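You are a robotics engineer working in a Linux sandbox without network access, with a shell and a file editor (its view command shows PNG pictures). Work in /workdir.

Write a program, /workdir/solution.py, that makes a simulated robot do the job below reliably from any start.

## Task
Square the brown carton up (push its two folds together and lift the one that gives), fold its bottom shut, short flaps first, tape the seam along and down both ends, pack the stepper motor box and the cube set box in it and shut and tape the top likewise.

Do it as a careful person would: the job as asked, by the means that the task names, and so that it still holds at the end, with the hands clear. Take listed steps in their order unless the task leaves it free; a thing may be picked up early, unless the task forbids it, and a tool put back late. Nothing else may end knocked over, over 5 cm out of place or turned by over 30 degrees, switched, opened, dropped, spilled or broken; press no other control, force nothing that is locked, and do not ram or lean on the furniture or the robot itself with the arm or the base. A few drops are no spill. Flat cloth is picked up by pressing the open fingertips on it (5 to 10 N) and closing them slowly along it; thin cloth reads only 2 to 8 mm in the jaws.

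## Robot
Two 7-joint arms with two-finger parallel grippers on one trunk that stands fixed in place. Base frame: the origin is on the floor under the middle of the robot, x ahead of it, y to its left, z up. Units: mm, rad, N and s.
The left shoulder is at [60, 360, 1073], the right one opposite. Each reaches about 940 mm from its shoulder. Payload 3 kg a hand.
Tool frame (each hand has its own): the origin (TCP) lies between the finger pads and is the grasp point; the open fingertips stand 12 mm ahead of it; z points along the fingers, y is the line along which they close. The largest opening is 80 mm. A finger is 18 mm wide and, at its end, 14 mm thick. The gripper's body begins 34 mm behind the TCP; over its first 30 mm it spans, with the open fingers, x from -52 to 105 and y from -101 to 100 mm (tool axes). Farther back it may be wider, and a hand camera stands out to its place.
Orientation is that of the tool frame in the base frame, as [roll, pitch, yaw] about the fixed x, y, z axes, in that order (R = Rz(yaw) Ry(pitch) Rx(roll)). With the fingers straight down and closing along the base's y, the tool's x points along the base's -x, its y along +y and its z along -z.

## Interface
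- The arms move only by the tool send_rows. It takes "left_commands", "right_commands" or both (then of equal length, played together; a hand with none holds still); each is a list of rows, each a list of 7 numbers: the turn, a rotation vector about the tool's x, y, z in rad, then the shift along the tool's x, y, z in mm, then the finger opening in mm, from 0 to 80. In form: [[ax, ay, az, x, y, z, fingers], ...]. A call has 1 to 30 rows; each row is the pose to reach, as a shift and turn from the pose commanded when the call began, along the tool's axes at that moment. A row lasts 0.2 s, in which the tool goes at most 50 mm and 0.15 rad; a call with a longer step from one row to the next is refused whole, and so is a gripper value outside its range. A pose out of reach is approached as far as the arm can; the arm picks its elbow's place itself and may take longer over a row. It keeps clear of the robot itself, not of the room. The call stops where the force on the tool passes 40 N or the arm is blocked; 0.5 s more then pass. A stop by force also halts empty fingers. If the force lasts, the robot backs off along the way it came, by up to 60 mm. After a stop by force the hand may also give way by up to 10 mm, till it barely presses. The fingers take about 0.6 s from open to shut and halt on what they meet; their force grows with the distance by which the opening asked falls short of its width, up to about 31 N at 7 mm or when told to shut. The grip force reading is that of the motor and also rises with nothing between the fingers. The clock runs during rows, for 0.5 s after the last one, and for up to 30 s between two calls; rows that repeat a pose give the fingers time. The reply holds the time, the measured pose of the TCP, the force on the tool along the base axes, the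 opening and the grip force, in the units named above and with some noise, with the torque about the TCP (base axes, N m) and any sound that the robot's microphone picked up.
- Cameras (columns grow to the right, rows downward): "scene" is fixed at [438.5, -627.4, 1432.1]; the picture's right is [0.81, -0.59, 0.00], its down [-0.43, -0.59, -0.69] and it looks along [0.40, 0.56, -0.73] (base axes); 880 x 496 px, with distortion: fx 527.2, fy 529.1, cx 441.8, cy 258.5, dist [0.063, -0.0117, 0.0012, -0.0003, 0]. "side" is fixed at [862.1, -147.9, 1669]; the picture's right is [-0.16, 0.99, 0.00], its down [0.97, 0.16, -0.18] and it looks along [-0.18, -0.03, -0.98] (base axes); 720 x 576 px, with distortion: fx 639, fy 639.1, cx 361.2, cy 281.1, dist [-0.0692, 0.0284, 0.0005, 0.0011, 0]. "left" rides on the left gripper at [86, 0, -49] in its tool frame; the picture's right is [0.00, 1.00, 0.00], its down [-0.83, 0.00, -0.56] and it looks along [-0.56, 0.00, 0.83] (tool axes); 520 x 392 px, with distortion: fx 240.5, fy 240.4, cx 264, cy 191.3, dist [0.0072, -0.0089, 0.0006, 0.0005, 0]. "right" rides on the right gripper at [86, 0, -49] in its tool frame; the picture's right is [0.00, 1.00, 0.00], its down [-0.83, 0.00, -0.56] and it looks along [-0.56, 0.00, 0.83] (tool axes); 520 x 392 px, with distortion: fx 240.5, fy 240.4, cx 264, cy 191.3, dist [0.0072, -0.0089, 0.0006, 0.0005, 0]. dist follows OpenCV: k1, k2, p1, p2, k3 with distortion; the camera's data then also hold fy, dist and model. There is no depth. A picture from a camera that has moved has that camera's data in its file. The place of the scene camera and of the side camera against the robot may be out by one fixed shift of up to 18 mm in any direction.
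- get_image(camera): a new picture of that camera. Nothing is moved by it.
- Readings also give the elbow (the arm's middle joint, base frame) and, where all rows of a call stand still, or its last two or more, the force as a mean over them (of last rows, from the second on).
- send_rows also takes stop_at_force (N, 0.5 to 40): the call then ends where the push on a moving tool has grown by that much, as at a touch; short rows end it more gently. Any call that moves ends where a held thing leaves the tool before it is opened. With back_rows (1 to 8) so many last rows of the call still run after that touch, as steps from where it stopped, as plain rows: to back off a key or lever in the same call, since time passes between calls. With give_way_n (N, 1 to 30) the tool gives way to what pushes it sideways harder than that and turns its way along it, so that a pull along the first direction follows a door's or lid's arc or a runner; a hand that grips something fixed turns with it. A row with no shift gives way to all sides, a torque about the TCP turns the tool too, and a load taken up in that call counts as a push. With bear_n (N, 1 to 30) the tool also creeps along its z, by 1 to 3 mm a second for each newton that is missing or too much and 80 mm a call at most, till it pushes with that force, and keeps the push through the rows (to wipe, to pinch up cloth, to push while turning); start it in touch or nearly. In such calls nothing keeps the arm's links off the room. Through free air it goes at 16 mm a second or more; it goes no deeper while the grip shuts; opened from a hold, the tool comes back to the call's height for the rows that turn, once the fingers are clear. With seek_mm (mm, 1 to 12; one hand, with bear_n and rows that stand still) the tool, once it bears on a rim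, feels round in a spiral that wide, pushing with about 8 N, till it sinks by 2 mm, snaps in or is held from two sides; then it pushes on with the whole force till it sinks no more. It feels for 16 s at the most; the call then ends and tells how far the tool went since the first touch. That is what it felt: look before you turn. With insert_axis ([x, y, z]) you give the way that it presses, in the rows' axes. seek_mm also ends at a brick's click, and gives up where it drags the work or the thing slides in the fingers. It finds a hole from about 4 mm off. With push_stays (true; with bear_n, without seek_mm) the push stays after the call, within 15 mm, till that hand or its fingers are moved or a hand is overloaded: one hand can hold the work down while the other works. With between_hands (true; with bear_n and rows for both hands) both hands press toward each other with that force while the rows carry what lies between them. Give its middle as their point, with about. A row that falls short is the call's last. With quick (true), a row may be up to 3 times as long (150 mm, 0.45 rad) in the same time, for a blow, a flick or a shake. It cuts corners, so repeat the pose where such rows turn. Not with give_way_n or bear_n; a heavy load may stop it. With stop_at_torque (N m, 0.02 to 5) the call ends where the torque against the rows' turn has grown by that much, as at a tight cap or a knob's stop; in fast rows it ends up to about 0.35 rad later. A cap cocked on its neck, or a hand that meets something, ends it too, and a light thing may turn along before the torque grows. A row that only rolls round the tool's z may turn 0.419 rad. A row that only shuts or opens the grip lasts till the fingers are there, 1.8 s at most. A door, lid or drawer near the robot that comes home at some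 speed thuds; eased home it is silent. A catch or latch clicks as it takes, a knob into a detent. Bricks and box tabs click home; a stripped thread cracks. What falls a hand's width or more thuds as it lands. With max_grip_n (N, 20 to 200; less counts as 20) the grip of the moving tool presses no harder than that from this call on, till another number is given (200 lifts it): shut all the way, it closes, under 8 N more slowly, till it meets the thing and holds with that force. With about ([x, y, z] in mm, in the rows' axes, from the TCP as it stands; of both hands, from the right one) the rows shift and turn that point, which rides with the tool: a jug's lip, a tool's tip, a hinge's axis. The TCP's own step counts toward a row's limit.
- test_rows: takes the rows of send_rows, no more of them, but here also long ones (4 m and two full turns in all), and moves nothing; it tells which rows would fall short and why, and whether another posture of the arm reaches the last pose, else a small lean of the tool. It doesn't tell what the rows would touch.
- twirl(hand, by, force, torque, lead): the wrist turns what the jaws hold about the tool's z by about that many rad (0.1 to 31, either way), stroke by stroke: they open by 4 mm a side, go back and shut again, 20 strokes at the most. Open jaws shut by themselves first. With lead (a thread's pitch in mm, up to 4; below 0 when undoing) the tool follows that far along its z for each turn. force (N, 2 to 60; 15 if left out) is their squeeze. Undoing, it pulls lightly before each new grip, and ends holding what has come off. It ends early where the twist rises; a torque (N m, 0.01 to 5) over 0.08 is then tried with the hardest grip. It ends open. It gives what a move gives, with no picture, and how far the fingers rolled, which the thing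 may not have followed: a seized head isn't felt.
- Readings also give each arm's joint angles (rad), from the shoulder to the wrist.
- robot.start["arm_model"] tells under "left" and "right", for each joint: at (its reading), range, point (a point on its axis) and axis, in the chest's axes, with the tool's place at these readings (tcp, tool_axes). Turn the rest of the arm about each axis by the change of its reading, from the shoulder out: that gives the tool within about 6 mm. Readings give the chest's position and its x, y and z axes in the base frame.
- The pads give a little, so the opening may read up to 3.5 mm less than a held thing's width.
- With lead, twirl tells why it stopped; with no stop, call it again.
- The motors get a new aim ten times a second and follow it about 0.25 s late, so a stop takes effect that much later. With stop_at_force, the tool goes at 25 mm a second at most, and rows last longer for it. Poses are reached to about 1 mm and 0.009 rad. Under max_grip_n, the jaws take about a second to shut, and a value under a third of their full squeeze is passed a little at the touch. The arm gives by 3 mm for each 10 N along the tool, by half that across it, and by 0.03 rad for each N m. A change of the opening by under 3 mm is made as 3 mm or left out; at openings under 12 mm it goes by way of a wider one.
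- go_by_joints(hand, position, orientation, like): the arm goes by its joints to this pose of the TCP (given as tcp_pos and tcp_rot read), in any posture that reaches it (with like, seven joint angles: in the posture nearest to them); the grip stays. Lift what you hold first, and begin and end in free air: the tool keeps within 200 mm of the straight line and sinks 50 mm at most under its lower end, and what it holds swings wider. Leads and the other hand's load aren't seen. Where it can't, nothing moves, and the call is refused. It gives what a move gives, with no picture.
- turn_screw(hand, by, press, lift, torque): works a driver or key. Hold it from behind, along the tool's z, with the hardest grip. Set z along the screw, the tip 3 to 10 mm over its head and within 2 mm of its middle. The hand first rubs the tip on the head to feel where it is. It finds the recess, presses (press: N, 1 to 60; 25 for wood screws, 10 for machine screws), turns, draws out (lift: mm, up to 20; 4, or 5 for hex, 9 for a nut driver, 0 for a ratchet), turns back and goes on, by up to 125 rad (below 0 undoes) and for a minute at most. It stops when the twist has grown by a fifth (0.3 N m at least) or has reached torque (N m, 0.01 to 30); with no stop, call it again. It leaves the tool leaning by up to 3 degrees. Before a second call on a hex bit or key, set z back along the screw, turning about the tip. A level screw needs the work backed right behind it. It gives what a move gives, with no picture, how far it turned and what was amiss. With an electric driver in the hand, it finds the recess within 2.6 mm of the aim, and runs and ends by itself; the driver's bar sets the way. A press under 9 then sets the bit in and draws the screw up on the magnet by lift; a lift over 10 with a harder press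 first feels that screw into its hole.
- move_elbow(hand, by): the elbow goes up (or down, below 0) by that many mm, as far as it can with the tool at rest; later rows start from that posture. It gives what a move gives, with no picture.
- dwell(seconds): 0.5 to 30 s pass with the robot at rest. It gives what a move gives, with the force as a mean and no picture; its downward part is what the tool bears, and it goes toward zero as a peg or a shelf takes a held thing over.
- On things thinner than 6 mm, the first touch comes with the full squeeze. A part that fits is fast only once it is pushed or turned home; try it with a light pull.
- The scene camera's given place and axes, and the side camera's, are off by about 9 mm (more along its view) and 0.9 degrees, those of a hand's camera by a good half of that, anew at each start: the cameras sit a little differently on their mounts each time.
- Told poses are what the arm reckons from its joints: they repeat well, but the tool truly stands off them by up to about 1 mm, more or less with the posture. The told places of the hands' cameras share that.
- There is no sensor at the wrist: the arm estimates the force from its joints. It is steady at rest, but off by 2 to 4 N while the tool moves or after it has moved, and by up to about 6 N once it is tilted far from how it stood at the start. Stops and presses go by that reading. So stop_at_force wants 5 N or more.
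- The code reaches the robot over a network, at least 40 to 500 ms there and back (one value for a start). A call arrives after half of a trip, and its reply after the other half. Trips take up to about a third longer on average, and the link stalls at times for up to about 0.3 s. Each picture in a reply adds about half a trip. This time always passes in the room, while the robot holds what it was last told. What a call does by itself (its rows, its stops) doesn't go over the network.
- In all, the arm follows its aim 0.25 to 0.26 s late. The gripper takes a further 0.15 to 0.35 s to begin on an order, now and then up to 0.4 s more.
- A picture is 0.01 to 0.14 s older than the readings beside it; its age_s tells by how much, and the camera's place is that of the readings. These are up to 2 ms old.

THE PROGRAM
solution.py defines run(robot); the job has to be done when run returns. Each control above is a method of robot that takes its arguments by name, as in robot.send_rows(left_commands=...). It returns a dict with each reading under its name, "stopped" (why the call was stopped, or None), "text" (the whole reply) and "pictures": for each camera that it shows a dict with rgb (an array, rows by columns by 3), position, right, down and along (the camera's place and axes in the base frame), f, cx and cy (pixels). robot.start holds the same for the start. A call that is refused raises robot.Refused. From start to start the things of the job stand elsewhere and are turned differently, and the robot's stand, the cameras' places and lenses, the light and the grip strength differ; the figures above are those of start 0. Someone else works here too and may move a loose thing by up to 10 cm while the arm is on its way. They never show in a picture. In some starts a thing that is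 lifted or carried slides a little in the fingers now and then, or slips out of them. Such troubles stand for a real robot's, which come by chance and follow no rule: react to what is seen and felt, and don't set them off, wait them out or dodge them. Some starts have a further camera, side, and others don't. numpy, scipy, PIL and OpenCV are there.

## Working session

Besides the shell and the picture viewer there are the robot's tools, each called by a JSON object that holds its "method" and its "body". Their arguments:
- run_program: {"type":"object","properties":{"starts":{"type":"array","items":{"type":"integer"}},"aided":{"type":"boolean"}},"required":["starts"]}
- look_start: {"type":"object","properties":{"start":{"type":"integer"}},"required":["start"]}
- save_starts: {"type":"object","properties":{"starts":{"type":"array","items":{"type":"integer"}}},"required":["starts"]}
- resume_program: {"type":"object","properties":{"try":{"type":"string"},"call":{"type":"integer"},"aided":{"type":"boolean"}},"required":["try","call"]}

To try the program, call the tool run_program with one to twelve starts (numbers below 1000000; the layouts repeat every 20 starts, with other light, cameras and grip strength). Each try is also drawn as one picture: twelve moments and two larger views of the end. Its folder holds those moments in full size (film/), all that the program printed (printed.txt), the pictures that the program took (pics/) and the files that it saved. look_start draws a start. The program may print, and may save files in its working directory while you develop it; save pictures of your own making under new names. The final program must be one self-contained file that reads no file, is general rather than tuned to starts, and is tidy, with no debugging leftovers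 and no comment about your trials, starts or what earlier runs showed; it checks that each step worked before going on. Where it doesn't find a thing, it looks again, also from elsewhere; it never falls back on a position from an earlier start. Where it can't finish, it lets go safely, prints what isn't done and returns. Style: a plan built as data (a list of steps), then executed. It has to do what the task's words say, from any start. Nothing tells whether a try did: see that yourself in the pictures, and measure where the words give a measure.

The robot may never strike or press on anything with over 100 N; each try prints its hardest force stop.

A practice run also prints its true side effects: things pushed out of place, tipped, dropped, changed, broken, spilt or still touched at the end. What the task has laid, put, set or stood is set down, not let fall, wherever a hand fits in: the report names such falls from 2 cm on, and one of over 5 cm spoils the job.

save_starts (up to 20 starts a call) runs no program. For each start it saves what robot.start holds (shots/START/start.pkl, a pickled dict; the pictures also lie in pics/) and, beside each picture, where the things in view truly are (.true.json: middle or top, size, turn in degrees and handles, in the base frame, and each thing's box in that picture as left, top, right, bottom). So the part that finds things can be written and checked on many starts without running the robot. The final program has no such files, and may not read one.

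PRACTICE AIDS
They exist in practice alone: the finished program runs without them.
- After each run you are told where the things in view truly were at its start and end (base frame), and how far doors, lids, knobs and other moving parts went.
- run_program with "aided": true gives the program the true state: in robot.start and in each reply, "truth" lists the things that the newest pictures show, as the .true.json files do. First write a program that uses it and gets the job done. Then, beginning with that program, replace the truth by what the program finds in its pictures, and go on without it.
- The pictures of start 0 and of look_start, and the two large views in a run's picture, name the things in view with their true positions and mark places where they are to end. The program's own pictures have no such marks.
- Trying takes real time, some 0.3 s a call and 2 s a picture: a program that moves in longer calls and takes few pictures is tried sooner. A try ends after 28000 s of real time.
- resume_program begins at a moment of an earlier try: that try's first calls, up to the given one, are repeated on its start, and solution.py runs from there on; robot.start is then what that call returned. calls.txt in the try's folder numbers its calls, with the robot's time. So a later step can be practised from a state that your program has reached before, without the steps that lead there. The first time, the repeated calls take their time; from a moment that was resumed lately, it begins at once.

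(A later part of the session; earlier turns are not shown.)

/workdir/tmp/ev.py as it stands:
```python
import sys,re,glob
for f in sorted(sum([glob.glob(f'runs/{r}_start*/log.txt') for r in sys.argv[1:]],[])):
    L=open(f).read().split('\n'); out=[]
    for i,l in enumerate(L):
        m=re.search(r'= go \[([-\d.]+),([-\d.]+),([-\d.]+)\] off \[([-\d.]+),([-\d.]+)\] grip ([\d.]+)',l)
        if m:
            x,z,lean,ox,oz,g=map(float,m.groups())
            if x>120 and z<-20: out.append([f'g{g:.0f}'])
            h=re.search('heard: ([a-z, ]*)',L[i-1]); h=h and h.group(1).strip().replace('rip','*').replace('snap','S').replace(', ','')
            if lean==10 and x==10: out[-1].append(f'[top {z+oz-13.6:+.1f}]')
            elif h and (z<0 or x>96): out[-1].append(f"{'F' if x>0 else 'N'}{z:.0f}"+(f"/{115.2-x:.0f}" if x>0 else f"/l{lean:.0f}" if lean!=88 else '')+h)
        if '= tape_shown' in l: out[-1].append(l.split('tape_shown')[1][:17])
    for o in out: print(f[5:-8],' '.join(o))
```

{"method": "run_program", "body": {"starts": [65,70,45,40,43,56], "aided": true}}

```text
start 65: the program ran to its end; ended at 1007 s after 499 calls; force stops 0; side effects: none; picture: runs/064_start65/film.png
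truly, at the start (base frame, mm): brown carton middle [723.0, -179.0, 742.0], turned -98.0 degrees; stepper motor box middle [770.0, -10.0, 765.0], turned 113.0 degrees; brown carton inside top [683.0, -174.0, 813.0], turned -98.0 degrees; cube set box middle [680.0, 98.0, 755.0], turned 0.0 degrees; brown carton back bottom flap middle [623.0, -307.0, 751.0], turned to 0.0 degrees (shut 90.0, open 0.0); brown carton back wall middle [704.0, -318.0, 751.0], turned to 178.0 degrees (shut 90.0, open 0.0); brown carton back top flap middle [785.0, -329.0, 751.0], turned to 0.0 degrees (shut 90.0, open 0.0); brown carton front bottom flap middle [642.0, -169.0, 742.0], turned to 0.0 degrees (shut 90.0, open 0.0); brown carton left bottom flap middle [650.0, -139.0, 748.0], turned to 0.0 degrees (shut 90.0, open 0.0); brown carton left wall middle [727.0, -150.0, 748.0], turned to 2.0 degrees (shut 90.0, open 0.0); brown carton front top flap middle [803.0, -190.0, 742.0], turned to 0.0 degrees (shut 90.0, open 0.0); brown carton left top flap middle [803.0, -160.0, 748.0], turned to 0.0 degrees (shut 90.0, open 0.0)
truly, at the end (base frame, mm): brown carton middle [697.0, 1.0, 787.0], turned -10.0 degrees; stepper motor box middle [648.0, -66.0, 772.0], turned -11.0 degrees; brown carton inside top [684.0, -69.0, 748.0], turned -10.0 degrees; cube set box middle [725.0, -83.0, 762.0], turned -15.0 degrees; brown carton back top flap middle [683.0, -106.0, 833.0], turned to 90.0 degrees (shut 90.0, open 0.0); brown carton back wall middle [677.0, -141.0, 787.0], turned to 92.6 degrees (shut 90.0, open 0.0); brown carton left top flap middle [622.0, -56.0, 829.0], turned to 90.0 degrees (shut 90.0, open 0.0); brown carton left wall middle [587.0, -51.0, 787.0], turned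 to 87.4 degrees (shut 90.0, open 0.0)
truly, parts that move: brown carton back bottom flap turns from 90 (shut) to 0 (open) degrees: 0 at the start, -49.9 to 90.5 on the way, 90 at the end; brown carton back wall turns from 90 (shut) to 0 (open) degrees: 178 at the start, 45 to 178 on the way, 92.6 at the end; brown carton back top flap turns from 90 (shut) to 0 (open) degrees: 0 at the start, -67.9 to 91.3 on the way, 90 at the end; brown carton front bottom flap turns from 90 (shut) to 0 (open) degrees: 0 at the start, -53.1 to 90.5 on the way, 90 at the end; brown carton left bottom flap turns from 90 (shut) to 0 (open) degrees: 0 at the start, 0 to 155.5 on the way, 89.7 at the end; brown carton left wall turns from 90 (shut) to 0 (open) degrees: 2 at the start, 2 to 135 on the way, 87.4 at the end; brown carton front top flap turns from 90 (shut) to 0 (open) degrees: 0 at the start, -61.6 to 90.3 on the way, 90.3 at the end; brown carton left top flap turns from 90 (shut) to 0 (open) degrees: 0 at the start, 0 to 113.1 on the way, 90 at the end
#499 The carton is packed, shut and taped.

start 70: the program ran to its end; ended at 1010 s after 489 calls; force stops 0; side effects: none; picture: runs/064_start70/film.png
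truly, at the start (base frame, mm): brown carton middle [744.0, -113.0, 742.0], turned -119.0 degrees; stepper motor box middle [759.0, 201.0, 765.0], turned 37.0 degrees; brown carton inside top [710.0, -93.0, 813.0], turned -119.0 degrees; cube set box middle [782.0, 96.0, 755.0], turned 37.0 degrees; brown carton back bottom flap middle [605.0, -195.0, 751.0], turned to 0.0 degrees (shut 90.0, open 0.0); brown carton right bottom flap middle [594.0, -223.0, 744.0], turned to -0.0 degrees (shut 90.0, open 0.0); brown carton back wall middle [676.0, -235.0, 751.0], turned to 178.0 degrees (shut 90.0, open 0.0); brown carton right wall middle [661.0, -261.0, 744.0], turned to 2.0 degrees (shut 90.0, open 0.0); brown carton front bottom flap middle [673.0, -73.0, 742.0], turned to 0.0 degrees (shut 90.0, open 0.0); brown carton left bottom flap middle [692.0, -49.0, 748.0], turned to 0.0 degrees (shut 90.0, open 0.0); brown carton back top flap middle [747.0, -274.0, 751.0], turned to 0.0 degrees (shut 90.0, open 0.0); brown carton right top flap middle [729.0, -299.0, 744.0], turned to -0.0 degrees (shut 90.0, open 0.0); brown carton left wall middle [759.0, -86.0, 748.0], turned to 2.0 degrees (shut 90.0, open 0.0); brown carton front top flap middle [815.0, -152.0, 742.0], turned to 0.0 degrees (shut 90.0, open 0.0); brown carton left top flap middle [827.0, -124.0, 748.0], turned to 0.0 degrees (shut 90.0, open 0.0)
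truly, at the end (base frame, mm): brown carton middle [692.0, 11.0, 787.0], turned -12.0 degrees; stepper motor box middle [642.0, -55.0, 772.0], turned -13.0 degrees; brown carton inside top [676.0, -59.0, 748.0], turned -12.0 degrees; cube set box middle [718.0, -76.0, 762.0], turned -13.0 degrees; brown carton back top flap middle [675.0, -96.0, 833.0], turned to 90.1 degrees (shut 90.0, open 0.0); brown carton back wall middle [667.0, -131.0, 787.0], turned to 92.7 degrees (shut 90.0, open 0.0); brown carton left top flap middle [615.0, -44.0, 829.0], turned to 90.0 degrees (shut 90.0, open 0.0); brown carton left wall middle [580.0, -38.0, 787.0], turned to 87.3 degrees (shut 90.0, open 0.0)
truly, parts that move: brown carton back bottom flap turns from 90 (shut) to 0 (open) degrees: 0 at the start, -53.8 to 90.5 on the way, 90 at the end; brown carton right bottom flap turns from 90 (shut) to 0 (open) degrees: -0 at the start, -0 to 157.6 on the way, 89.7 at the end; brown carton back wall turns from 90 (shut) to 0 (open) degrees: 178 at the start, 45 to 178 on the way, 92.7 at the end; brown carton right wall turns from 90 (shut) to 0 (open) degrees: 2 at the start, 2 to 135 on the way, 87.3 at the end; brown carton front bottom flap turns from 90 (shut) to 0 (open) degrees: 0 at the start, -52.2 to 90.4 on the way, 90 at the end; brown carton left bottom flap turns from 90 (shut) to 0 (open) degrees: 0 at the start, 0 to 155.3 on the way, 89.7 at the end; brown carton back top flap turns from 90 (shut) to 0 (open) degrees: 0 at the start, -70.9 to 91.3 on the way, 90.1 at the end; brown carton right top flap turns from 90 (shut) to 0 (open) degrees: -0 at the start, -0 to 124.8 on the way, 90 at the end
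#311 Trouble (pack the stepper motor box): the stepper motor box is not where it was.
#489 The carton is packed, shut and taped.

start 45: the program ran to its end; ended at 1040 s after 498 calls; force stops 0; side effects: none; picture: runs/064_start45/film.png
truly, at the start (base frame, mm): brown carton middle [723.0, -180.0, 742.0], turned -98.0 degrees; stepper motor box middle [770.0, -10.0, 765.0], turned 113.0 degrees; brown carton inside top [683.0, -174.0, 813.0], turned -98.0 degrees; cube set box middle [680.0, 98.0, 755.0], turned 0.0 degrees; brown carton back bottom flap middle [623.0, -307.0, 751.0], turned to 0.0 degrees (shut 90.0, open 0.0); brown carton right bottom flap middle [623.0, -338.0, 744.0], turned to -0.0 degrees (shut 90.0, open 0.0); brown carton back wall middle [704.0, -318.0, 751.0], turned to 178.0 degrees (shut 90.0, open 0.0); brown carton right wall middle [700.0, -348.0, 744.0], turned to 2.0 degrees (shut 90.0, open 0.0); brown carton front bottom flap middle [642.0, -169.0, 742.0], turned to 0.0 degrees (shut 90.0, open 0.0); brown carton left bottom flap middle [650.0, -140.0, 748.0], turned to 0.0 degrees (shut 90.0, open 0.0); brown carton right top flap middle [777.0, -359.0, 744.0], turned to -0.0 degrees (shut 90.0, open 0.0); brown carton left wall middle [727.0, -150.0, 748.0], turned to 2.0 degrees (shut 90.0, open 0.0); brown carton back top flap middle [784.0, -329.0, 751.0], turned to 0.0 degrees (shut 90.0, open 0.0)
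truly, at the end (base frame, mm): brown carton middle [697.0, 1.0, 787.0], turned -10.0 degrees; stepper motor box middle [648.0, -70.0, 772.0], turned -11.0 degrees; brown carton inside top [685.0, -70.0, 748.0], turned -10.0 degrees; cube set box middle [725.0, -88.0, 762.0], turned -10.0 degrees; brown carton back top flap middle [684.0, -107.0, 833.0], turned to 90.1 degrees (shut 90.0, open 0.0); brown carton back wall middle [678.0, -142.0, 787.0], turned to 92.7 degrees (shut 90.0, open 0.0); brown carton left top flap middle [623.0, -57.0, 829.0], turned to 89.9 degrees (shut 90.0, open 0.0); brown carton left wall middle [588.0, -52.0, 787.0], turned to 87.3 degrees (shut 90.0, open 0.0)
truly, parts that move: brown carton back bottom flap turns from 90 (shut) to 0 (open) degrees: 0 at the start, -52 to 90.6 on the way, 90 at the end; brown carton right bottom flap turns from 90 (shut) to 0 (open) degrees: -0 at the start, -0 to 157.9 on the way, 89.7 at the end; brown carton back wall turns from 90 (shut) to 0 (open) degrees: 178 at the start, 45 to 178 on the way, 92.7 at the end; brown carton right wall turns from 90 (shut) to 0 (open) degrees: 2 at the start, 2 to 135 on the way, 87.3 at the end; brown carton front bottom flap turns from 90 (shut) to 0 (open) degrees: 0 at the start, -49.3 to 90.5 on the way, 90 at the end; brown carton left bottom flap turns from 90 (shut) to 0 (open) degrees: 0 at the start, 0 to 156.8 on the way, 89.7 at the end; brown carton right top flap turns from 90 (shut) to 0 (open) degrees: -0 at the start, -0 to 123.4 on the way, 89.9 at the end; brown carton left wall turns from 90 (shut) to 0 (open) degrees: 2 at the start, 2 to 135 on the way, 87.3 at the end
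#498 The carton is packed, shut and taped.

start 40: the program ran to its end; ended at 1011 s after 494 calls; force stops 0; side effects: none; picture: runs/064_start40/film.png
truly, at the start (base frame, mm): brown carton middle [774.0, -180.0, 742.0], turned -122.0 degrees; stepper motor box middle [830.0, -15.0, 765.0], turned 98.0 degrees; brown carton inside top [740.0, -159.0, 813.0], turned -122.0 degrees; cube set box middle [712.0, 57.0, 755.0], turned 45.0 degrees; brown carton right bottom flap middle [618.0, -284.0, 744.0], turned to -0.0 degrees (shut 90.0, open 0.0); brown carton back bottom flap middle [631.0, -256.0, 751.0], turned to 0.0 degrees (shut 90.0, open 0.0); brown carton right wall middle [684.0, -325.0, 744.0], turned to 2.0 degrees (shut 90.0, open 0.0); brown carton back wall middle [700.0, -299.0, 751.0], turned to 178.0 degrees (shut 90.0, open 0.0); brown carton right top flap middle [749.0, -365.0, 744.0], turned to -0.0 degrees (shut 90.0, open 0.0); brown carton back top flap middle [769.0, -342.0, 751.0], turned to 0.0 degrees (shut 90.0, open 0.0); brown carton left bottom flap middle [724.0, -114.0, 748.0], turned to 0.0 degrees (shut 90.0, open 0.0); brown carton front bottom flap middle [705.0, -137.0, 742.0], turned to 0.0 degrees (shut 90.0, open 0.0); brown carton left wall middle [790.0, -155.0, 748.0], turned to 2.0 degrees (shut 90.0, open 0.0); brown carton front top flap middle [843.0, -223.0, 742.0], turned to 0.0 degrees (shut 90.0, open 0.0); brown carton left top flap middle [855.0, -196.0, 748.0], turned to 0.0 degrees (shut 90.0, open 0.0)
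truly, at the end (base frame, mm): brown carton middle [696.0, 1.0, 787.0], turned -10.0 degrees; stepper motor box middle [647.0, -66.0, 772.0], turned -10.0 degrees; brown carton inside top [683.0, -69.0, 748.0], turned -10.0 degrees; cube set box middle [729.0, -83.0, 762.0], turned -11.0 degrees; brown carton back top flap middle [683.0, -106.0, 833.0], turned to 90.1 degrees (shut 90.0, open 0.0); brown carton back wall middle [677.0, -141.0, 787.0], turned to 92.7 degrees (shut 90.0, open 0.0); brown carton left top flap middle [621.0, -56.0, 829.0], turned to 90.0 degrees (shut 90.0, open 0.0); brown carton left wall middle [586.0, -52.0, 787.0], turned to 87.3 degrees (shut 90.0, open 0.0)
truly, parts that move: brown carton right bottom flap turns from 90 (shut) to 0 (open) degrees: -0 at the start, -0 to 157.1 on the way, 89.7 at the end; brown carton back bottom flap turns from 90 (shut) to 0 (open) degrees: 0 at the start, -51.3 to 90.5 on the way, 90 at the end; brown carton right wall turns from 90 (shut) to 0 (open) degrees: 2 at the start, 2 to 135 on the way, 87.3 at the end; brown carton back wall turns from 90 (shut) to 0 (open) degrees: 178 at the start, 45 to 178 on the way, 92.7 at the end; brown carton right top flap turns from 90 (shut) to 0 (open) degrees: -0 at the start, -0 to 125.8 on the way, 90 at the end; brown carton back top flap turns from 90 (shut) to 0 (open) degrees: 0 at the start, -69 to 91.3 on the way, 90.1 at the end; brown carton left bottom flap turns from 90 (shut) to 0 (open) degrees: 0 at the start, 0 to 159.3 on the way, 89.7 at the end; brown carton front bottom flap turns from 90 (shut) to 0 (open) degrees: 0 at the start, -55.4 to 90.5 on the way, 90 at the end
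#494 The carton is packed, shut and taped.

start 43: the program ran to its end; ended at 1211 s after 500 calls; force stops 0; side effects: none; picture: runs/064_start43/film.png
truly, at the start (base frame, mm): brown carton middle [709.0, -204.0, 742.0], turned -66.0 degrees; stepper motor box middle [837.0, 6.0, 765.0], turned -178.0 degrees; brown carton inside top [673.0, -220.0, 813.0], turned -66.0 degrees; cube set box middle [739.0, -8.0, 755.0], turned -96.0 degrees; brown carton left bottom flap middle [626.0, -207.0, 748.0], turned to 0.0 degrees (shut 90.0, open 0.0); brown carton front bottom flap middle [635.0, -236.0, 742.0], turned to 0.0 degrees (shut 90.0, open 0.0); brown carton back bottom flap middle [691.0, -365.0, 751.0], turned to 0.0 degrees (shut 90.0, open 0.0); brown carton left wall middle [697.0, -176.0, 748.0], turned to 2.0 degrees (shut 90.0, open 0.0); brown carton right bottom flap middle [706.0, -391.0, 744.0], turned to -0.0 degrees (shut 90.0, open 0.0); brown carton back wall middle [765.0, -332.0, 751.0], turned to 178.0 degrees (shut 90.0, open 0.0); brown carton right wall middle [777.0, -360.0, 744.0], turned to 2.0 degrees (shut 90.0, open 0.0); brown carton left top flap middle [768.0, -145.0, 748.0], turned to 0.0 degrees (shut 90.0, open 0.0); brown carton front top flap middle [784.0, -171.0, 742.0], turned to 0.0 degrees (shut 90.0, open 0.0); brown carton back top flap middle [840.0, -299.0, 751.0], turned to 0.0 degrees (shut 90.0, open 0.0)
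truly, at the end (base frame, mm): brown carton middle [696.0, 1.0, 787.0], turned -10.0 degrees; stepper motor box middle [646.0, -67.0, 772.0], turned -8.0 degrees; brown carton inside top [683.0, -70.0, 748.0], turned -10.0 degrees; cube set box middle [728.0, -85.0, 762.0], turned 169.0 degrees; brown carton back top flap middle [683.0, -106.0, 833.0], turned to 90.1 degrees (shut 90.0, open 0.0); brown carton back wall middle [677.0, -142.0, 787.0], turned to 92.7 degrees (shut 90.0, open 0.0); brown carton left top flap middle [622.0, -57.0, 829.0], turned to 90.0 degrees (shut 90.0, open 0.0); brown carton left wall middle [586.0, -52.0, 787.0], turned to 87.3 degrees (shut 90.0, open 0.0)
truly, parts that move: brown carton left bottom flap turns from 90 (shut) to 0 (open) degrees: 0 at the start, 0 to 156.5 on the way, 89.7 at the end; brown carton front bottom flap turns from 90 (shut) to 0 (open) degrees: 0 at the start, -56.2 to 90.5 on the way, 90 at the end; brown carton back bottom flap turns from 90 (shut) to 0 (open) degrees: 0 at the start, -51.6 to 90.5 on the way, 90 at the end; brown carton left wall turns from 90 (shut) to 0 (open) degrees: 2 at the start, 2 to 135 on the way, 87.3 at the end; brown carton right bottom flap turns from 90 (shut) to 0 (open) degrees: -0 at the start, -0 to 157.7 on the way, 89.7 at the end; brown carton back wall turns from 90 (shut) to 0 (open) degrees: 178 at the start, 45 to 178 on the way, 92.7 at the end; brown carton right wall turns from 90 (shut) to 0 (open) degrees: 2 at the start, 2 to 135 on the way, 87.3 at the end; brown carton left top flap turns from 90 (shut) to 0 (open) degrees: 0 at the start, 0 to 115.6 on the way, 90 at the end
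#500 The carton is packed, shut and taped.

start 56: the program ran to its end; ended at 1126 s after 549 calls; force stops 0; side effects: none; picture: runs/064_start56/film.png
truly, at the start (base frame, mm): brown carton middle [710.0, -251.0, 742.0], turned -114.0 degrees; stepper motor box middle [708.0, 118.0, 765.0], turned 153.0 degrees; brown carton inside top [674.0, -235.0, 813.0], turned -114.0 degrees; cube set box middle [814.0, -73.0, 755.0], turned 6.0 degrees; brown carton right bottom flap middle [570.0, -374.0, 744.0], turned to -0.0 degrees (shut 90.0, open 0.0); brown carton back bottom flap middle [578.0, -345.0, 751.0], turned to 0.0 degrees (shut 90.0, open 0.0); brown carton right wall middle [640.0, -406.0, 744.0], turned to 2.0 degrees (shut 90.0, open 0.0); brown carton back wall middle [652.0, -378.0, 751.0], turned to 178.0 degrees (shut 90.0, open 0.0); brown carton right top flap middle [710.0, -438.0, 744.0], turned to -0.0 degrees (shut 90.0, open 0.0); brown carton back top flap middle [727.0, -412.0, 751.0], turned to 0.0 degrees (shut 90.0, open 0.0); brown carton front bottom flap middle [636.0, -217.0, 742.0], turned to 0.0 degrees (shut 90.0, open 0.0); brown carton left bottom flap middle [652.0, -192.0, 748.0], turned to 0.0 degrees (shut 90.0, open 0.0); brown carton left wall middle [723.0, -224.0, 748.0], turned to 2.0 degrees (shut 90.0, open 0.0); brown carton front top flap middle [784.0, -285.0, 742.0], turned to 0.0 degrees (shut 90.0, open 0.0); brown carton left top flap middle [793.0, -256.0, 748.0], turned to 0.0 degrees (shut 90.0, open 0.0); red tape gun middle [805.0, -674.0, 769.0], turned 10.0 degrees
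truly, at the end (base frame, mm): brown carton middle [702.0, 2.0, 856.0], turned 172.0 degrees; stepper motor box middle [594.0, 240.0, 765.0], turned 180.0 degrees; brown carton inside top [693.0, -70.0, 896.0], turned 172.0 degrees; cube set box middle [793.0, 242.0, 755.0], turned -1.0 degrees; brown carton back wall middle [679.0, -140.0, 856.0], turned to 91.8 degrees (shut 90.0, open 0.0); brown carton back bottom flap middle [684.0, -105.0, 902.0], turned to 90.3 degrees (shut 90.0, open 0.0); brown carton right bottom flap middle [625.0, -61.0, 895.0], turned to 95.4 degrees (shut 90.0, open 0.0); brown carton right wall middle [590.0, -56.0, 856.0], turned to 88.2 degrees (shut 90.0, open 0.0); brown carton back top flap middle [679.0, -140.0, 775.0], turned to 0.2 degrees (shut 90.0, open 0.0); brown carton front bottom flap middle [697.0, -34.0, 902.0], turned to 90.5 degrees (shut 90.0, open 0.0); brown carton left bottom flap middle [756.0, -77.0, 895.0], turned to 94.5 degrees (shut 90.0, open 0.0); brown carton right top flap middle [590.0, -56.0, 779.0], turned to -0.0 degrees (shut 90.0, open 0.0)
truly, parts that move: brown carton right bottom flap turns from 90 (shut) to 0 (open) degrees: -0 at the start, -0 to 157.7 on the way, 95.4 at the end; brown carton back bottom flap turns from 90 (shut) to 0 (open) degrees: 0 at the start, -52 to 90.6 on the way, 90.3 at the end; brown carton right wall turns from 90 (shut) to 0 (open) degrees: 2 at the start, 2 to 135 on the way, 88.2 at the end; brown carton back wall turns from 90 (shut) to 0 (open) degrees: 178 at the start, 45 to 178 on the way, 91.8 at the end; brown carton right top flap turns from 90 (shut) to 0 (open) degrees: -0 at the start, -0 to -0 on the way, -0 at the end; brown carton back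 top flap turns from 90 (shut) to 0 (open) degrees: 0 at the start, -0.9 to 1.4 on the way, 0.2 at the end; brown carton front bottom flap turns from 90 (shut) to 0 (open) degrees: 0 at the start, -52.9 to 90.5 on the way, 90.5 at the end; brown carton left bottom flap turns from 90 (shut) to 0 (open) degrees: 0 at the start, 0 to 156.2 on the way, 94.5 at the end
#277 Trouble (check the bottom tape): the tape does not cover the seam and both ends.
#367 Trouble (check the bottom tape): the tape does not cover the seam and both ends.
#456 Trouble (check the bottom tape): the tape does not cover the seam and both ends.
#546 Trouble (check the bottom tape): the tape does not cover the seam and both ends.
#549 Not done: check the bottom tape; turn the carton over; spread the long top flaps; pack the stepper motor box; pack the cube set box; fold the short top flaps; fold the lo
```

```bash
cd /workdir; python tmp/ev.py 064 2>&1 | cut -c1-220 | head -120
```

```text
064_start40 g41 F-38/8* F-20/8* F-3/9* [top -0.1] N-6* N-22* N-38* N-36/l35S  (1.00 1.00 1.00)
064_start40 g42 F-38/8* F-3/8* [top -2.7] N-6* N-22* N-38* N-36/l55* N-36/l35S  (1.00 1.00 1.00)
064_start43 g44 F-38/4* F-20/8* F-3/9* F22/18* [top +0.3] N-6* N-22* N-38* N-36/l35S  (1.00 1.00 1.00)
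064_start43 g43 F-38/4* F-20/7* F-3/7* F22/17* [top +0.4] N-6* N-22* N-38* N-36/l35S  (1.00 1.00 1.00)
064_start45 g23 F-38/10* F-20/17* F-3/17* [top +1.0] N-6* N-22* N-38* N-36/l35S  (1.00 1.00 1.00)
064_start45 g22 F-38/10* F-38/16* F-20/17* F-3/17* [top +0.4] N-6* N-22* N-38* N-36/l35S  (1.00 1.00 1.00)
064_start56 g42 F-38/4* F-3/8* F22/18* [top -1.9] N-6* N-22* N-38* N-36/l55* N-36/l35S  (0.80 1.00 1.00)  (0.80 1.00 1.00)
064_start56 g43 F-38/4* F-3/8* F22/18* [top -1.9] N-6* N-22* N-38* N-36/l55* N-36/l35S  (0.80 1.00 1.00)  (0.70 1.00 1.00)
064_start56 g43 F-38/7* F-3/7* F22/18* [top -1.7] N-6* N-22* N-38* N-36/l55* N-36/l35S  (0.80 1.00 1.00)  (0.70 1.00 1.00)
064_start56 g43 F-38/7* F-3/8* F22/18* [top -2.7] N-6* N-22* N-38* N-36/l55* N-36/l35S  (0.70 1.00 1.00)  (0.70 1.00 1.00)
064_start65 g22 F-38/11* F-20/19* F-3/19* F22/18* [top +1.1] N-6* N-22* N-38* N-36/l35S  (1.00 1.00 1.00)
064_start65 g22 F-38/10* [top +2.2] N-6* N-22* N-38* N-36/l35S  (1.00 1.00 1.00)
064_start70 g22 F-38/8* F-20/18* F-3/18* [top +2.2] N-6* N-22* N-38* N-36/l35S  (1.00 1.00 1.00)
064_start70 g22 F-38/10* F-20/19* F-3/19* [top +2.2] N-6* N-22* N-38* N-36/l35S  (1.00 1.00 1.00)
```

```bash
cd /workdir; cat fin/j_tape.py; diff fin/j_tape.py fin_v6/j_tape.py; ls; cat tmp/ev.py
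```

```text
# ---------------------------------------------------------------- taping, in the frame of the carton's mouth
# The roller runs up the far end, toward the robot along the seam and down the near end.

ROLLER_RADIUS = 12.0
END = LENGTH / 2 + BOARD + ROLLER_RADIUS            # x of the roller against the far end
TOP = BOARD / 2 + ROLLER_RADIUS                     # its z on the shut flaps
TAIL = 38                                           # how far the roller goes down each end: short of its middle
BESIDE = -190                                       # y of the gun where it passes the carton


def roller_at(job, x, z, lean, y=0):
    """The tool pose that has the roller here, with the handle leant toward the robot from upright."""
    s, c = sin_cos(lean)
    rotation = facing(-Y, X * s - Z * c)
    return job.carton.mouth() @ pose([x, y, z] - rotation @ ROLLER, rotation) @ job.gun_hold


def roller_place(job):
    """Where the roller now is."""
    return carry(np.linalg.inv(job.carton.mouth()) @ job.arms.at('right') @ np.linalg.inv(job.gun_hold), ROLLER)


def beside_carton(job, z):
    """The gun upright on the carton's right, well in from the bench's edge."""
    return roller_at(job, np.clip(job.near_edge - 510, 30, 90), z, 0, BESIDE)


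def on_seam(x, z, y=0):
    """The left fingers on both long flaps."""
    return fingertip([x, y, z], leaning(-X, 25), 1)


def beside_seam(x, z, y=58):
    """The left fingers on the carton's left edge, clear of the gun."""
    return fingertip([x, y, z], leaning(Y, 40), 1)


def at_gun_place(job):
    """The tool with the gun in its place; if that has pivoted in the jaws, the bench turns it back."""
    return pose((job.gun @ job.gun_hold)[:3, 3], (job.gun @ GUN_GRIP)[:3, :3])


def gun_way(job):
    """Low over the bench from the gun's place, back from what stands behind it, to upright beside the carton."""
    grip = at_gun_place(job)
    x, y, _ = (job.gun @ GUN_GRIP)[:3, 3]
    back = moved(grip, [max(job.near_edge + 100, 660) - x, min(job.carton.y - 370 - y, 0), 0])
    return [gun_over_bench(job, T, job.gun_hold, 25)
            for T in [grip, back] + line('right', back, beside_carton(job, 0), 8)]


def check_hold(job, firm=False):
    """Allow for how the gun has turned and slid in the jaws since it was taken; to tape, it must be firm in them."""
    if job.arms.opening('right') < 15:
        raise Trouble('the tape gun is not in the jaws')
    shift = job.handle_taken @ np.linalg.inv(held_handle(job.view('right')))
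    job.gun_hold = GUN_GRIP @ shift
    if firm and np.linalg.norm(shift[:3, 3]) > 7:
        raise Trouble('the tape gun has slid in the jaws')


def take_gun(job):
    grip_gun(job, GUN_GRIP)
    job.gun_hold, job.handle_taken = GUN_GRIP, held_handle(job.view('right'))
    job.arms.move(right=gun_way(job), step=25, spin=7)


def put_gun_back(job):
    """From anywhere on its way, or beside the carton."""
    check_hold(job)
    way = gun_way(job)
    nearest = min(range(len(way)), key=lambda k: np.linalg.norm((way[k] - job.arms.aim['right']) @ [100, 100, 100, 1]))
    job.arms.move(right=way[nearest::-1], step=25, spin=7)
    check_hold(job)
    release_gun(job, job.gun, at_gun_place(job))


def take_gun_away(job):
    """From wherever the taping was broken off: off the face that the roller is at, and aside."""
    job.rest('left')
    check_hold(job)
    x, y, z = roller_place(job)
    if y > BESIDE + 30:
        x, z, lean = (END + 20, z + 10, 0) if x > END - 20 else (-END - 30, z + 10, 25) if x < 10 - END else (x, 70, 0)
        job.arms.move(step=15, right=[roller_at(job, x, z, lean, y), roller_at(job, x, z, lean, min(y, -125)),
                                      beside_carton(job, z)])
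    put_gun_back(job)


class Roller:
    """Moves the roller through points (x, z, lean) over the seam.

    The arm gives a little, so how far the roller stays behind its aim tells how hard it presses."""

    def __init__(self, job, start):
        self.job, self.aims = job, [np.array(start)]

    def go(self, *points, step=4, spin=4):
        """Returns by how much, in x and z, the roller is off the last point."""
        job, aims, first = self.job, self.aims, len(self.aims)
        for point in points:
            aims.extend(np.linspace(aims[-1], point, 2 + int(abs(point[2] - aims[-1][2]) / 6))[1:])
        job.arms.move(right=[roller_at(job, *aim) for aim in aims[first:]], step=step, spin=spin, settle=2)
        return roller_place(job)[::2] - aims[-1][:2]

    def press(self, way, lag, *points):
        """Roll along a face, aiming as far into it, this way, as it takes to lag so much; returns that depth."""
        way, depth = np.array([*way, 0]), 0
        check_hold(self.job, firm=True)
        free = self.go(points[0] - 11 * way, step=10)
        for point in points:
            if depth > 13:      # weak jaws are pried open; they press hardest while that goes on, so push anew
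                self.go(self.aims[-1] - 8 * way)
            while (missing := lag - (free - self.go(point + depth * way)) @ way[:2]) > 0.5 and depth < 17:
                depth += min(1.2 * missing, 4)
            if lag - missing < 2:
                raise Trouble('the roller does not bear on the carton')
        return depth


def run_tape(job):
    """Lay one strip and cut it; tell whether it was heard to part."""
    arms, mouth, roller = job.arms, job.carton.mouth(), Roller(job, (END + 20, -TAIL, 0))
    check_hold(job, firm=True)
    arms.move(right=[roller_at(job, END + 20, -TAIL, 0, y) for y in (-115, 0)], step=20)
    far = END - min(roller.press((-1, 0), 8, *[(END, z, 0) for z in (-TAIL, -20, -3)]), 8.5)
    roller.go(*[(far - inward, z, 0) for inward, z in ((0, 4), (1, 8), (2, 11), (4, 13), (7, 14.5), (10, 22))])
    top = TOP - roller.press((0, -1), 3.2, (END - 20, TOP, 5))
    roller.go((60, top, 10), (10, top, 10), step=5)
    arms.move(left=[mouth @ on_seam(-75, 8), mouth @ on_seam(-85, 40, 10)], step=10)
    arms.move(left=[mouth @ beside_seam(*p) for p in ((-60, 60, 100), (0, 30, 70), (0, 8))],
              step=25, grips={'left': 80})
    arms.move(left=mouth @ beside_seam(0, -8), step=3, settle=2)
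    roller.go((-100, top, 10), (-104, top, 10), (-END - 8, TOP + 4, 10), step=5)
    roller.go((-END - 12, TOP, 88), step=20, spin=6)
    near = roller.press((1, 0), 3.4, *[(-END, z, 88) for z in (-6, -22, -TAIL)]) - END
    arms.sounds.clear()
    for lean in (55, 35, 25):
        roller.go((near - 2, 2 - TAIL, lean), step=12)
        if 'snap' in arms.sounds:
            break
    roller.go((-END - 30, -TAIL, lean), step=10)
    arms.move(left=mouth @ beside_seam(0, 12), step=8)
    arms.move(left=mouth @ beside_seam(0, 110, 200), step=25,
              right=[roller_at(job, -END - 30, -TAIL, 25, -135), beside_carton(job, -TAIL)])
    return 'snap' in arms.sounds


def tape(job):
    """Hold the long flaps shut, tape the seam and both ends, and put the gun down."""
    centre_carton(job, 3.5, 2.5)        # less askew, or the right wrist runs out of play at the near end
    arms, mouth = job.arms, job.carton.mouth()
    job.come_to_carton({'left': 46}, left=mouth @ on_seam(-75, 75))
    arms.move(left=mouth @ on_seam(-75, 10), step=8)
    arms.move(left=mouth @ on_seam(-75, -3), step=4, settle=2)
    take_gun(job)
    if not run_tape(job):
        raise Trouble('the tape has not been cut')
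    attempt('putting the gun down', put_gun_back, job)


def check_tape(job):
    job.check_carton('the tape does not cover the seam and both ends', flaps=(90, 90, 90, 90),
                     good=lambda carton: min(carton.flaps[::2]) > 76 and min(tape_shown(carton, job.views)) > 0.85)


7c7
< TAIL = 38                                           # how far the roller goes down each end: short of its middle
---
> TAIL = 50                                           # how far the tape goes down each end
112,113d111
<             if depth > 13:      # weak jaws are pried open; they press hardest while that goes on, so push anew
<                 self.go(self.aims[-1] - 8 * way)
126c124
<     far = END - min(roller.press((-1, 0), 8, *[(END, z, 0) for z in (-TAIL, -20, -3)]), 8.5)
---
>     far = END - min(roller.press((-1, 0), 8, *[(END, z, 0) for z in (-TAIL, -26, -3)]), 8.5)
136c134
<     near = roller.press((1, 0), 3.4, *[(-END, z, 88) for z in (-6, -22, -TAIL)]) - END
---
>     near = roller.press((1, 0), 3.4, *[(-END, z, 88) for z in (-6, -28, -TAIL)]) - END
139c137
<         roller.go((near - 2, 2 - TAIL, lean), step=12)
---
>         roller.go((near - 2, -TAIL, lean), step=12)
__pycache__
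b.py
crop.py
dev
dry.py
exp
fin
fin_old
fin_v2
fin_v3
fin_v3b
fin_v4
fin_v5
fin_v6
fin_v7
good_v1.py
gs.sh
lg.sh
loc.py
mk.sh
mkst.py
mont.py
pics
runs
shots
solution.py
solution_052.py
src
start0
tmp
vis.py
import sys,re,glob
for f in sorted(sum([glob.glob(f'runs/{r}_start*/log.txt') for r in sys.argv[1:]],[])):
    L=open(f).read().split('\n'); out=[]
    for i,l in enumerate(L):
        m=re.search(r'= go \[([-\d.]+),([-\d.]+),([-\d.]+)\] off \[([-\d.]+),([-\d.]+)\] grip ([\d.]+)',l)
        if m:
            x,z,lean,ox,oz,g=map(float,m.groups())
            if x>120 and z<-20: out.append([f'g{g:.0f}'])
            h=re.search('heard: ([a-z, ]*)',L[i-1]); h=h and h.group(1).strip().replace('rip','*').replace('snap','S').replace(', ','')
            if lean==10 and x==10: out[-1].append(f'[top {z+oz-13.6:+.1f}]')
            elif h and (z<0 or x>96): out[-1].append(f"{'F' if x>0 else 'N'}{z:.0f}"+(f"/{115.2-x:.0f}" if x>0 else f"/l{lean:.0f}" if lean!=88 else '')+h)
        if '= tape_shown' in l: out[-1].append(l.split('tape_shown')[1][:17])
    for o in out: print(f[5:-8],' '.join(o))
```

```bash
cd /workdir; grep -n "= go \|heard" runs/064_start65/log.txt | cut -c1-200 | awk 'NR>0' | sed -n 1,200p | grep -n "" | sed -n 60,130p | cut -c1-230
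```

```text
60:554:#461 931s  go run_tape tape l[697,-12,850] e[0.5,0,8.5] F[-8,2,15] o79.8 r[564,-46,1043] e[-0.6,0.1,0.5] F[-0,2,-5] o22.0 heard: rip, rip, rip 
61:555:#461 = go [-123.2,17.6,10] off [-0.5,0.5] grip 21.7
62:557:#462 = go [-127.2,13.6,88] off [-0.6,-1.1] grip 21.9
63:561:#464 = go [-126.2,-6,88] off [-1,-0.5] grip 21.9
64:562:#465 941s  go press run_tape tape l[698,-12,850] e[1.7,0.2,8.5] F[-3,1,15] o79.8 T[-0.29,0.19,0.04] r[387,-12,868] e[-2.5,0.2,-0.1] F[-7,2,-4] o22.0 T[-0.36,0.13,-0.27] heard: rip 
65:563:#465 = go [-115.2,-6,88] off [-2.9,-1.7] grip 22.1
66:565:#466 = go [-113.4,-6,88] off [-4,-2.1] grip 21.8
67:566:#467 944s  go press run_tape tape l[699,-12,850] e[2.4,0.1,8.5] F[-2,1,15] o79.8 T[-0.27,0.15,0.09] r[388,-12,852] e[-3.4,0.6,0.2] F[-7,3,-4] o22.0 T[-0.26,0.18,-0.2] heard: rip 
68:567:#467 = go [-113.4,-22,88] off [-3.8,-1.4] grip 22.0
69:569:#468 = go [-112.7,-22,88] off [-4.3,-1.6] grip 22.2
70:570:#469 946s  go press run_tape tape l[699,-12,850] e[2.5,0.2,8.5] F[-1,1,14] o79.8 T[-0.26,0.18,0.09] r[388,-12,836] e[-3.8,0.6,-0.6] F[-9,3,-4] o22.0 T[-0.19,0.25,-0.12] heard: rip 
71:571:#469 = go [-112.7,-38,88] off [-4.2,-2.5] grip 21.8
72:573:#470 = go [-114.7,-36,55] off [0.3,1.7] grip 22.0
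73:574:#471 952s  go run_tape tape l[699,-12,850] e[2.5,0.2,8.5] F[-2,1,15] o79.8 T[-0.25,0.17,0.11] r[493,-33,971] e[-1.1,-0.2,0.2] F[-5,1,-6] o22.4 T[-0.25,0.41,-0.29] heard: snap 
74:575:#471 = go [-114.7,-36,35] off [-2.1,-0.3] grip 21.5
75:577:#472 = go [-145.2,-38,35] off [0.5,0.5] grip 21.9
```

```bash
cd /workdir; sed -n 505,553p runs/064_start65/log.txt | cut -c1-230
```

```text
#433 874s  jaws grip_gun take_gun tape l[615,-56,850] e[0.3,-0.7,4.4] F[-2,2,8] o45.0 T[-0.21,-0.06,0.13] r[788,-649,770] e[-0.7,-0.2,0.3] F[-0,-0,1] o22.0 
#434 pic right take_gun tape  inhand[-46.6,17.4,9.4] C[685,-69.5,787] y-11.0 t90 w87 b(90,90,90,90) t(89,90,89,90) S[646,-66,772] y-11.0 Q[723,-83,762] y-15.0 G[834,-627,769] y6.0
#434 = held_handle T[0,0,-0.2] y0.0 z-10.7 0.0s
#435 881s  take_gun tape l[615,-56,850] e[0.3,-0.7,4.3] F[-2,2,7] o45.2 T[-0.24,-0.11,0.08] r[697,-376,952] e[-0.5,-0.4,0.1] F[-1,0,-4] o22.0 
#436 883s  take_gun tape l[615,-56,850] e[0.3,-0.7,4.3] F[-2,2,7] o45.2 T[-0.23,-0.12,0.08] r[711,-268,965] e[-0.3,0,-0.1] F[0,-0,-6] o22.0 
#437 pic right check_hold run_tape tape  inhand[-44.2,17.3,16.6] C[685,-69.5,787] y-11.0 t90 w87 b(90,90,90,90) t(90,90,90,90) S[646,-66,772] y-11.0 Q[723,-83,762] y-15.0 G[730,-263,919] y80.0 t99
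#437 = held_handle T[0,0,0] y0.0 z-20.1 0.0s
#438 886s  run_tape tape l[615,-56,850] e[0.3,-0.7,4.4] F[-2,2,7] o45.2 T[-0.23,-0.11,0.09] r[851,-102,984] e[-0.1,-0.1,0.1] F[-1,-1,-5] o22.0 T[-0.21,-0.17,-0.09] 
#439 pic right check_hold press run_tape tape  inhand[-43.8,17.3,16.3] C[685,-69.5,787] y-11.0 t90 w87 b(90,90,90,90) t(89,90,89,90) S[646,-66,772] y-11.0 Q[723,-83,762] y-15.0 G[868,-104,937] y-130.0 t90
#439 = held_handle T[0,0,0] y0.0 z-20.3 0.0s
#440 888s  go press run_tape tape l[615,-56,850] e[0.3,-0.7,4.3] F[-2,2,7] o45.2 T[-0.23,-0.1,0.09] r[841,-100,984] e[-0.7,-0.3,0] F[2,1,-5] o22.0 
#440 = go [126.2,-38,0] off [-1.2,0.1] grip 22.4
#441 889s  go press run_tape tape l[615,-56,850] e[0.3,-0.7,4.3] F[-2,2,7] o45.2 T[-0.26,-0.1,0.08] r[832,-98,983] e[0.6,-0.1,-0.4] F[2,1,-5] o22.0 T[-0.11,-0.29,0.11] 
#441 = go [115.2,-38,0] off [0.8,-0.4] grip 21.4
#442 890s  go press run_tape tape l[615,-56,850] e[0.3,-0.7,4.3] F[-2,2,7] o45.2 T[-0.22,-0.1,0.08] r[828,-98,984] e[1,-0.3,0.1] F[4,0,-5] o22.0 T[-0.21,-0.72,0.12] 
#442 = go [111.2,-38,0] off [3.9,-0.4] grip 22.1
#443 892s  go press run_tape tape l[615,-56,850] e[0.3,-0.7,4.3] F[-2,2,7] o45.2 T[-0.26,-0.11,0.06] r[825,-97,984] e[1,-0.2,0.5] F[4,-0,-5] o22.2 T[-0.2,-0.87,0.16] 
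#443 = go [107.7,-38,0] off [4.7,-0.1] grip 22.4
#444 893s  go press run_tape tape l[615,-56,850] e[0.2,-0.7,4.3] F[-2,2,7] o45.2 T[-0.25,-0.11,0.04] r[822,-96,984] e[0.6,-0.2,0.5] F[4,-0,-4] o22.4 T[-0.3,-0.88,0.1] heard: rip 
#444 = go [105.2,-38,0] off [4.3,-0.1] grip 21.7
#445 894s  go press run_tape tape l[615,-56,850] e[0.2,-0.7,4.3] F[-2,2,7] o45.2 T[-0.26,-0.12,0.06] r[820,-96,984] e[1.7,-0.4,0.5] F[2,-1,-4] o22.6 T[-0.34,-0.82,-0.09] 
#445 = go [102.1,-38,0] off [5.2,-0.1] grip 22.3
#446 895s  go press run_tape tape l[615,-56,850] e[0.2,-0.7,4.3] F[-2,2,7] o45.2 T[-0.25,-0.09,0.05] r[818,-96,984] e[1.4,-0.5,0.3] F[2,-0,-5] o22.8 T[-0.41,-0.82,-0.11] 
#446 = go [100.1,-38,0] off [4.9,-0.3] grip 22.0
#447 896s  go press run_tape tape l[615,-56,850] e[0.2,-0.7,4.3] F[-2,2,7] o45.2 T[-0.24,-0.11,0.05] r[815,-95,984] e[0.6,-0.5,0.2] F[3,-0,-6] o23.2 T[-0.2,-0.81,-0.03] 
#447 = go [97.9,-38,0] off [4.6,-0.4] grip 22.5
#448 898s  go press run_tape tape l[615,-56,850] e[0.2,-0.7,4.3] F[-2,2,7] o45.2 T[-0.26,-0.1,0.06] r[822,-96,984] e[-0.3,0.3,0.1] F[1,0,-6] o22.6 T[-0.24,-0.37,-0.04] 
#448 = go [105.9,-38,0] off [0.8,-0.1] grip 22.1
#449 900s  go press run_tape tape l[615,-56,850] e[0.2,-0.7,4.3] F[-2,2,7] o45.2 T[-0.23,-0.09,0.06] r[815,-95,1002] e[0.8,-0.2,0.2] F[3,1,-6] o23.2 T[-0.16,-0.79,-0.05] 
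#449 = go [97.9,-20,0] off [4.5,-0.4] grip 21.9
#450 901s  go press run_tape tape l[615,-56,850] e[0.2,-0.7,4.3] F[-2,2,7] o45.2 T[-0.23,-0.13,0.07] r[823,-96,1002] e[0.5,0,0] F[2,-0,-6] o22.6 T[-0.2,-0.33,0.12] 
#450 = go [105.9,-20,0] off [1.6,-0.2] grip 21.7
#451 903s  go press run_tape tape l[615,-56,850] e[0.1,-0.7,4.2] F[-2,2,7] o45.2 T[-0.25,-0.1,0.05] r[815,-95,1018] e[0.9,-0.7,-0.2] F[4,0,-6] o23.2 T[-0.22,-0.75,0.09] 
#451 = go [97.9,-3,0] off [4.7,-0.8] grip 22.1
#452 906s  go run_tape tape l[615,-56,850] e[0.1,-0.7,4.1] F[-2,2,7] o45.2 r[813,-94,1043] e[-0.1,0.4,-0.2] F[-0,0,-5] o22.0 
#452 = go [96.7,22,0] off [-0.7,-0.1] grip 21.7
#453 pic right check_hold press run_tape tape  inhand[-46.4,17.4,16.8] C[684.5,-69.5,787] y-11.0 t90 w87 b(90,90,90,90) t(90,90,90,90) S[646,-66,772] y-11.0 Q[723,-83,762] y-15.0 G[830,-97,994] y-124.0 t89
#453 = held_handle T[0,0,0] y0.0 z-21.0 0.0s
#454 908s  go press run_tape tape l[615,-56,850] e[0.2,-0.7,4.3] F[-3,2,7] o45.2 T[-0.23,-0.14,0.06] r[795,-91,1048] e[-0.2,0,0.1] F[0,0,-6] o22.0 
#454 = go [95.2,24.6,5] off [-0.5,0.1] grip 22.2
#455 909s  go press run_tape tape r[795,-92,1040] e[-0.5,-0.7,2.4] F[-1,-0,2] o22.0 heard: rip 
#455 = go [95.2,13.6,5] off [-0.5,2.4] grip 22.1
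#456 910s  go press run_tape tape r[795,-92,1040] e[-0.5,-0.7,3.5] F[-1,-0,2] o22.0 
#456 = go [95.2,12.5,5] off [-0.5,3.5] grip 22.0
#457 915s  go run_tape tape r[696,-72,1040] e[0.4,-0.2,3.3] F[0,0,2] o22.0 T[-0.15,-0.22,-0.07] heard: rip, rip, rip 
#457 = go [10,12.5,10] off [1.5,3.3] grip 21.6
#458 917s  run_tape tape l[607,-44,889] e[-0.1,0.5,0.1] F[-1,2,-3] o45.6 T[-0.27,-0.24,-0.08] 
#459 922s  run_tape tape l[697,-12,857] e[0.4,0,-0.1] F[-2,-0,-3] o79.6 
#460 925s  run_tape tape l[697,-12,850] e[0.3,0,8.6] F[-7,2,13] o80.0 
```

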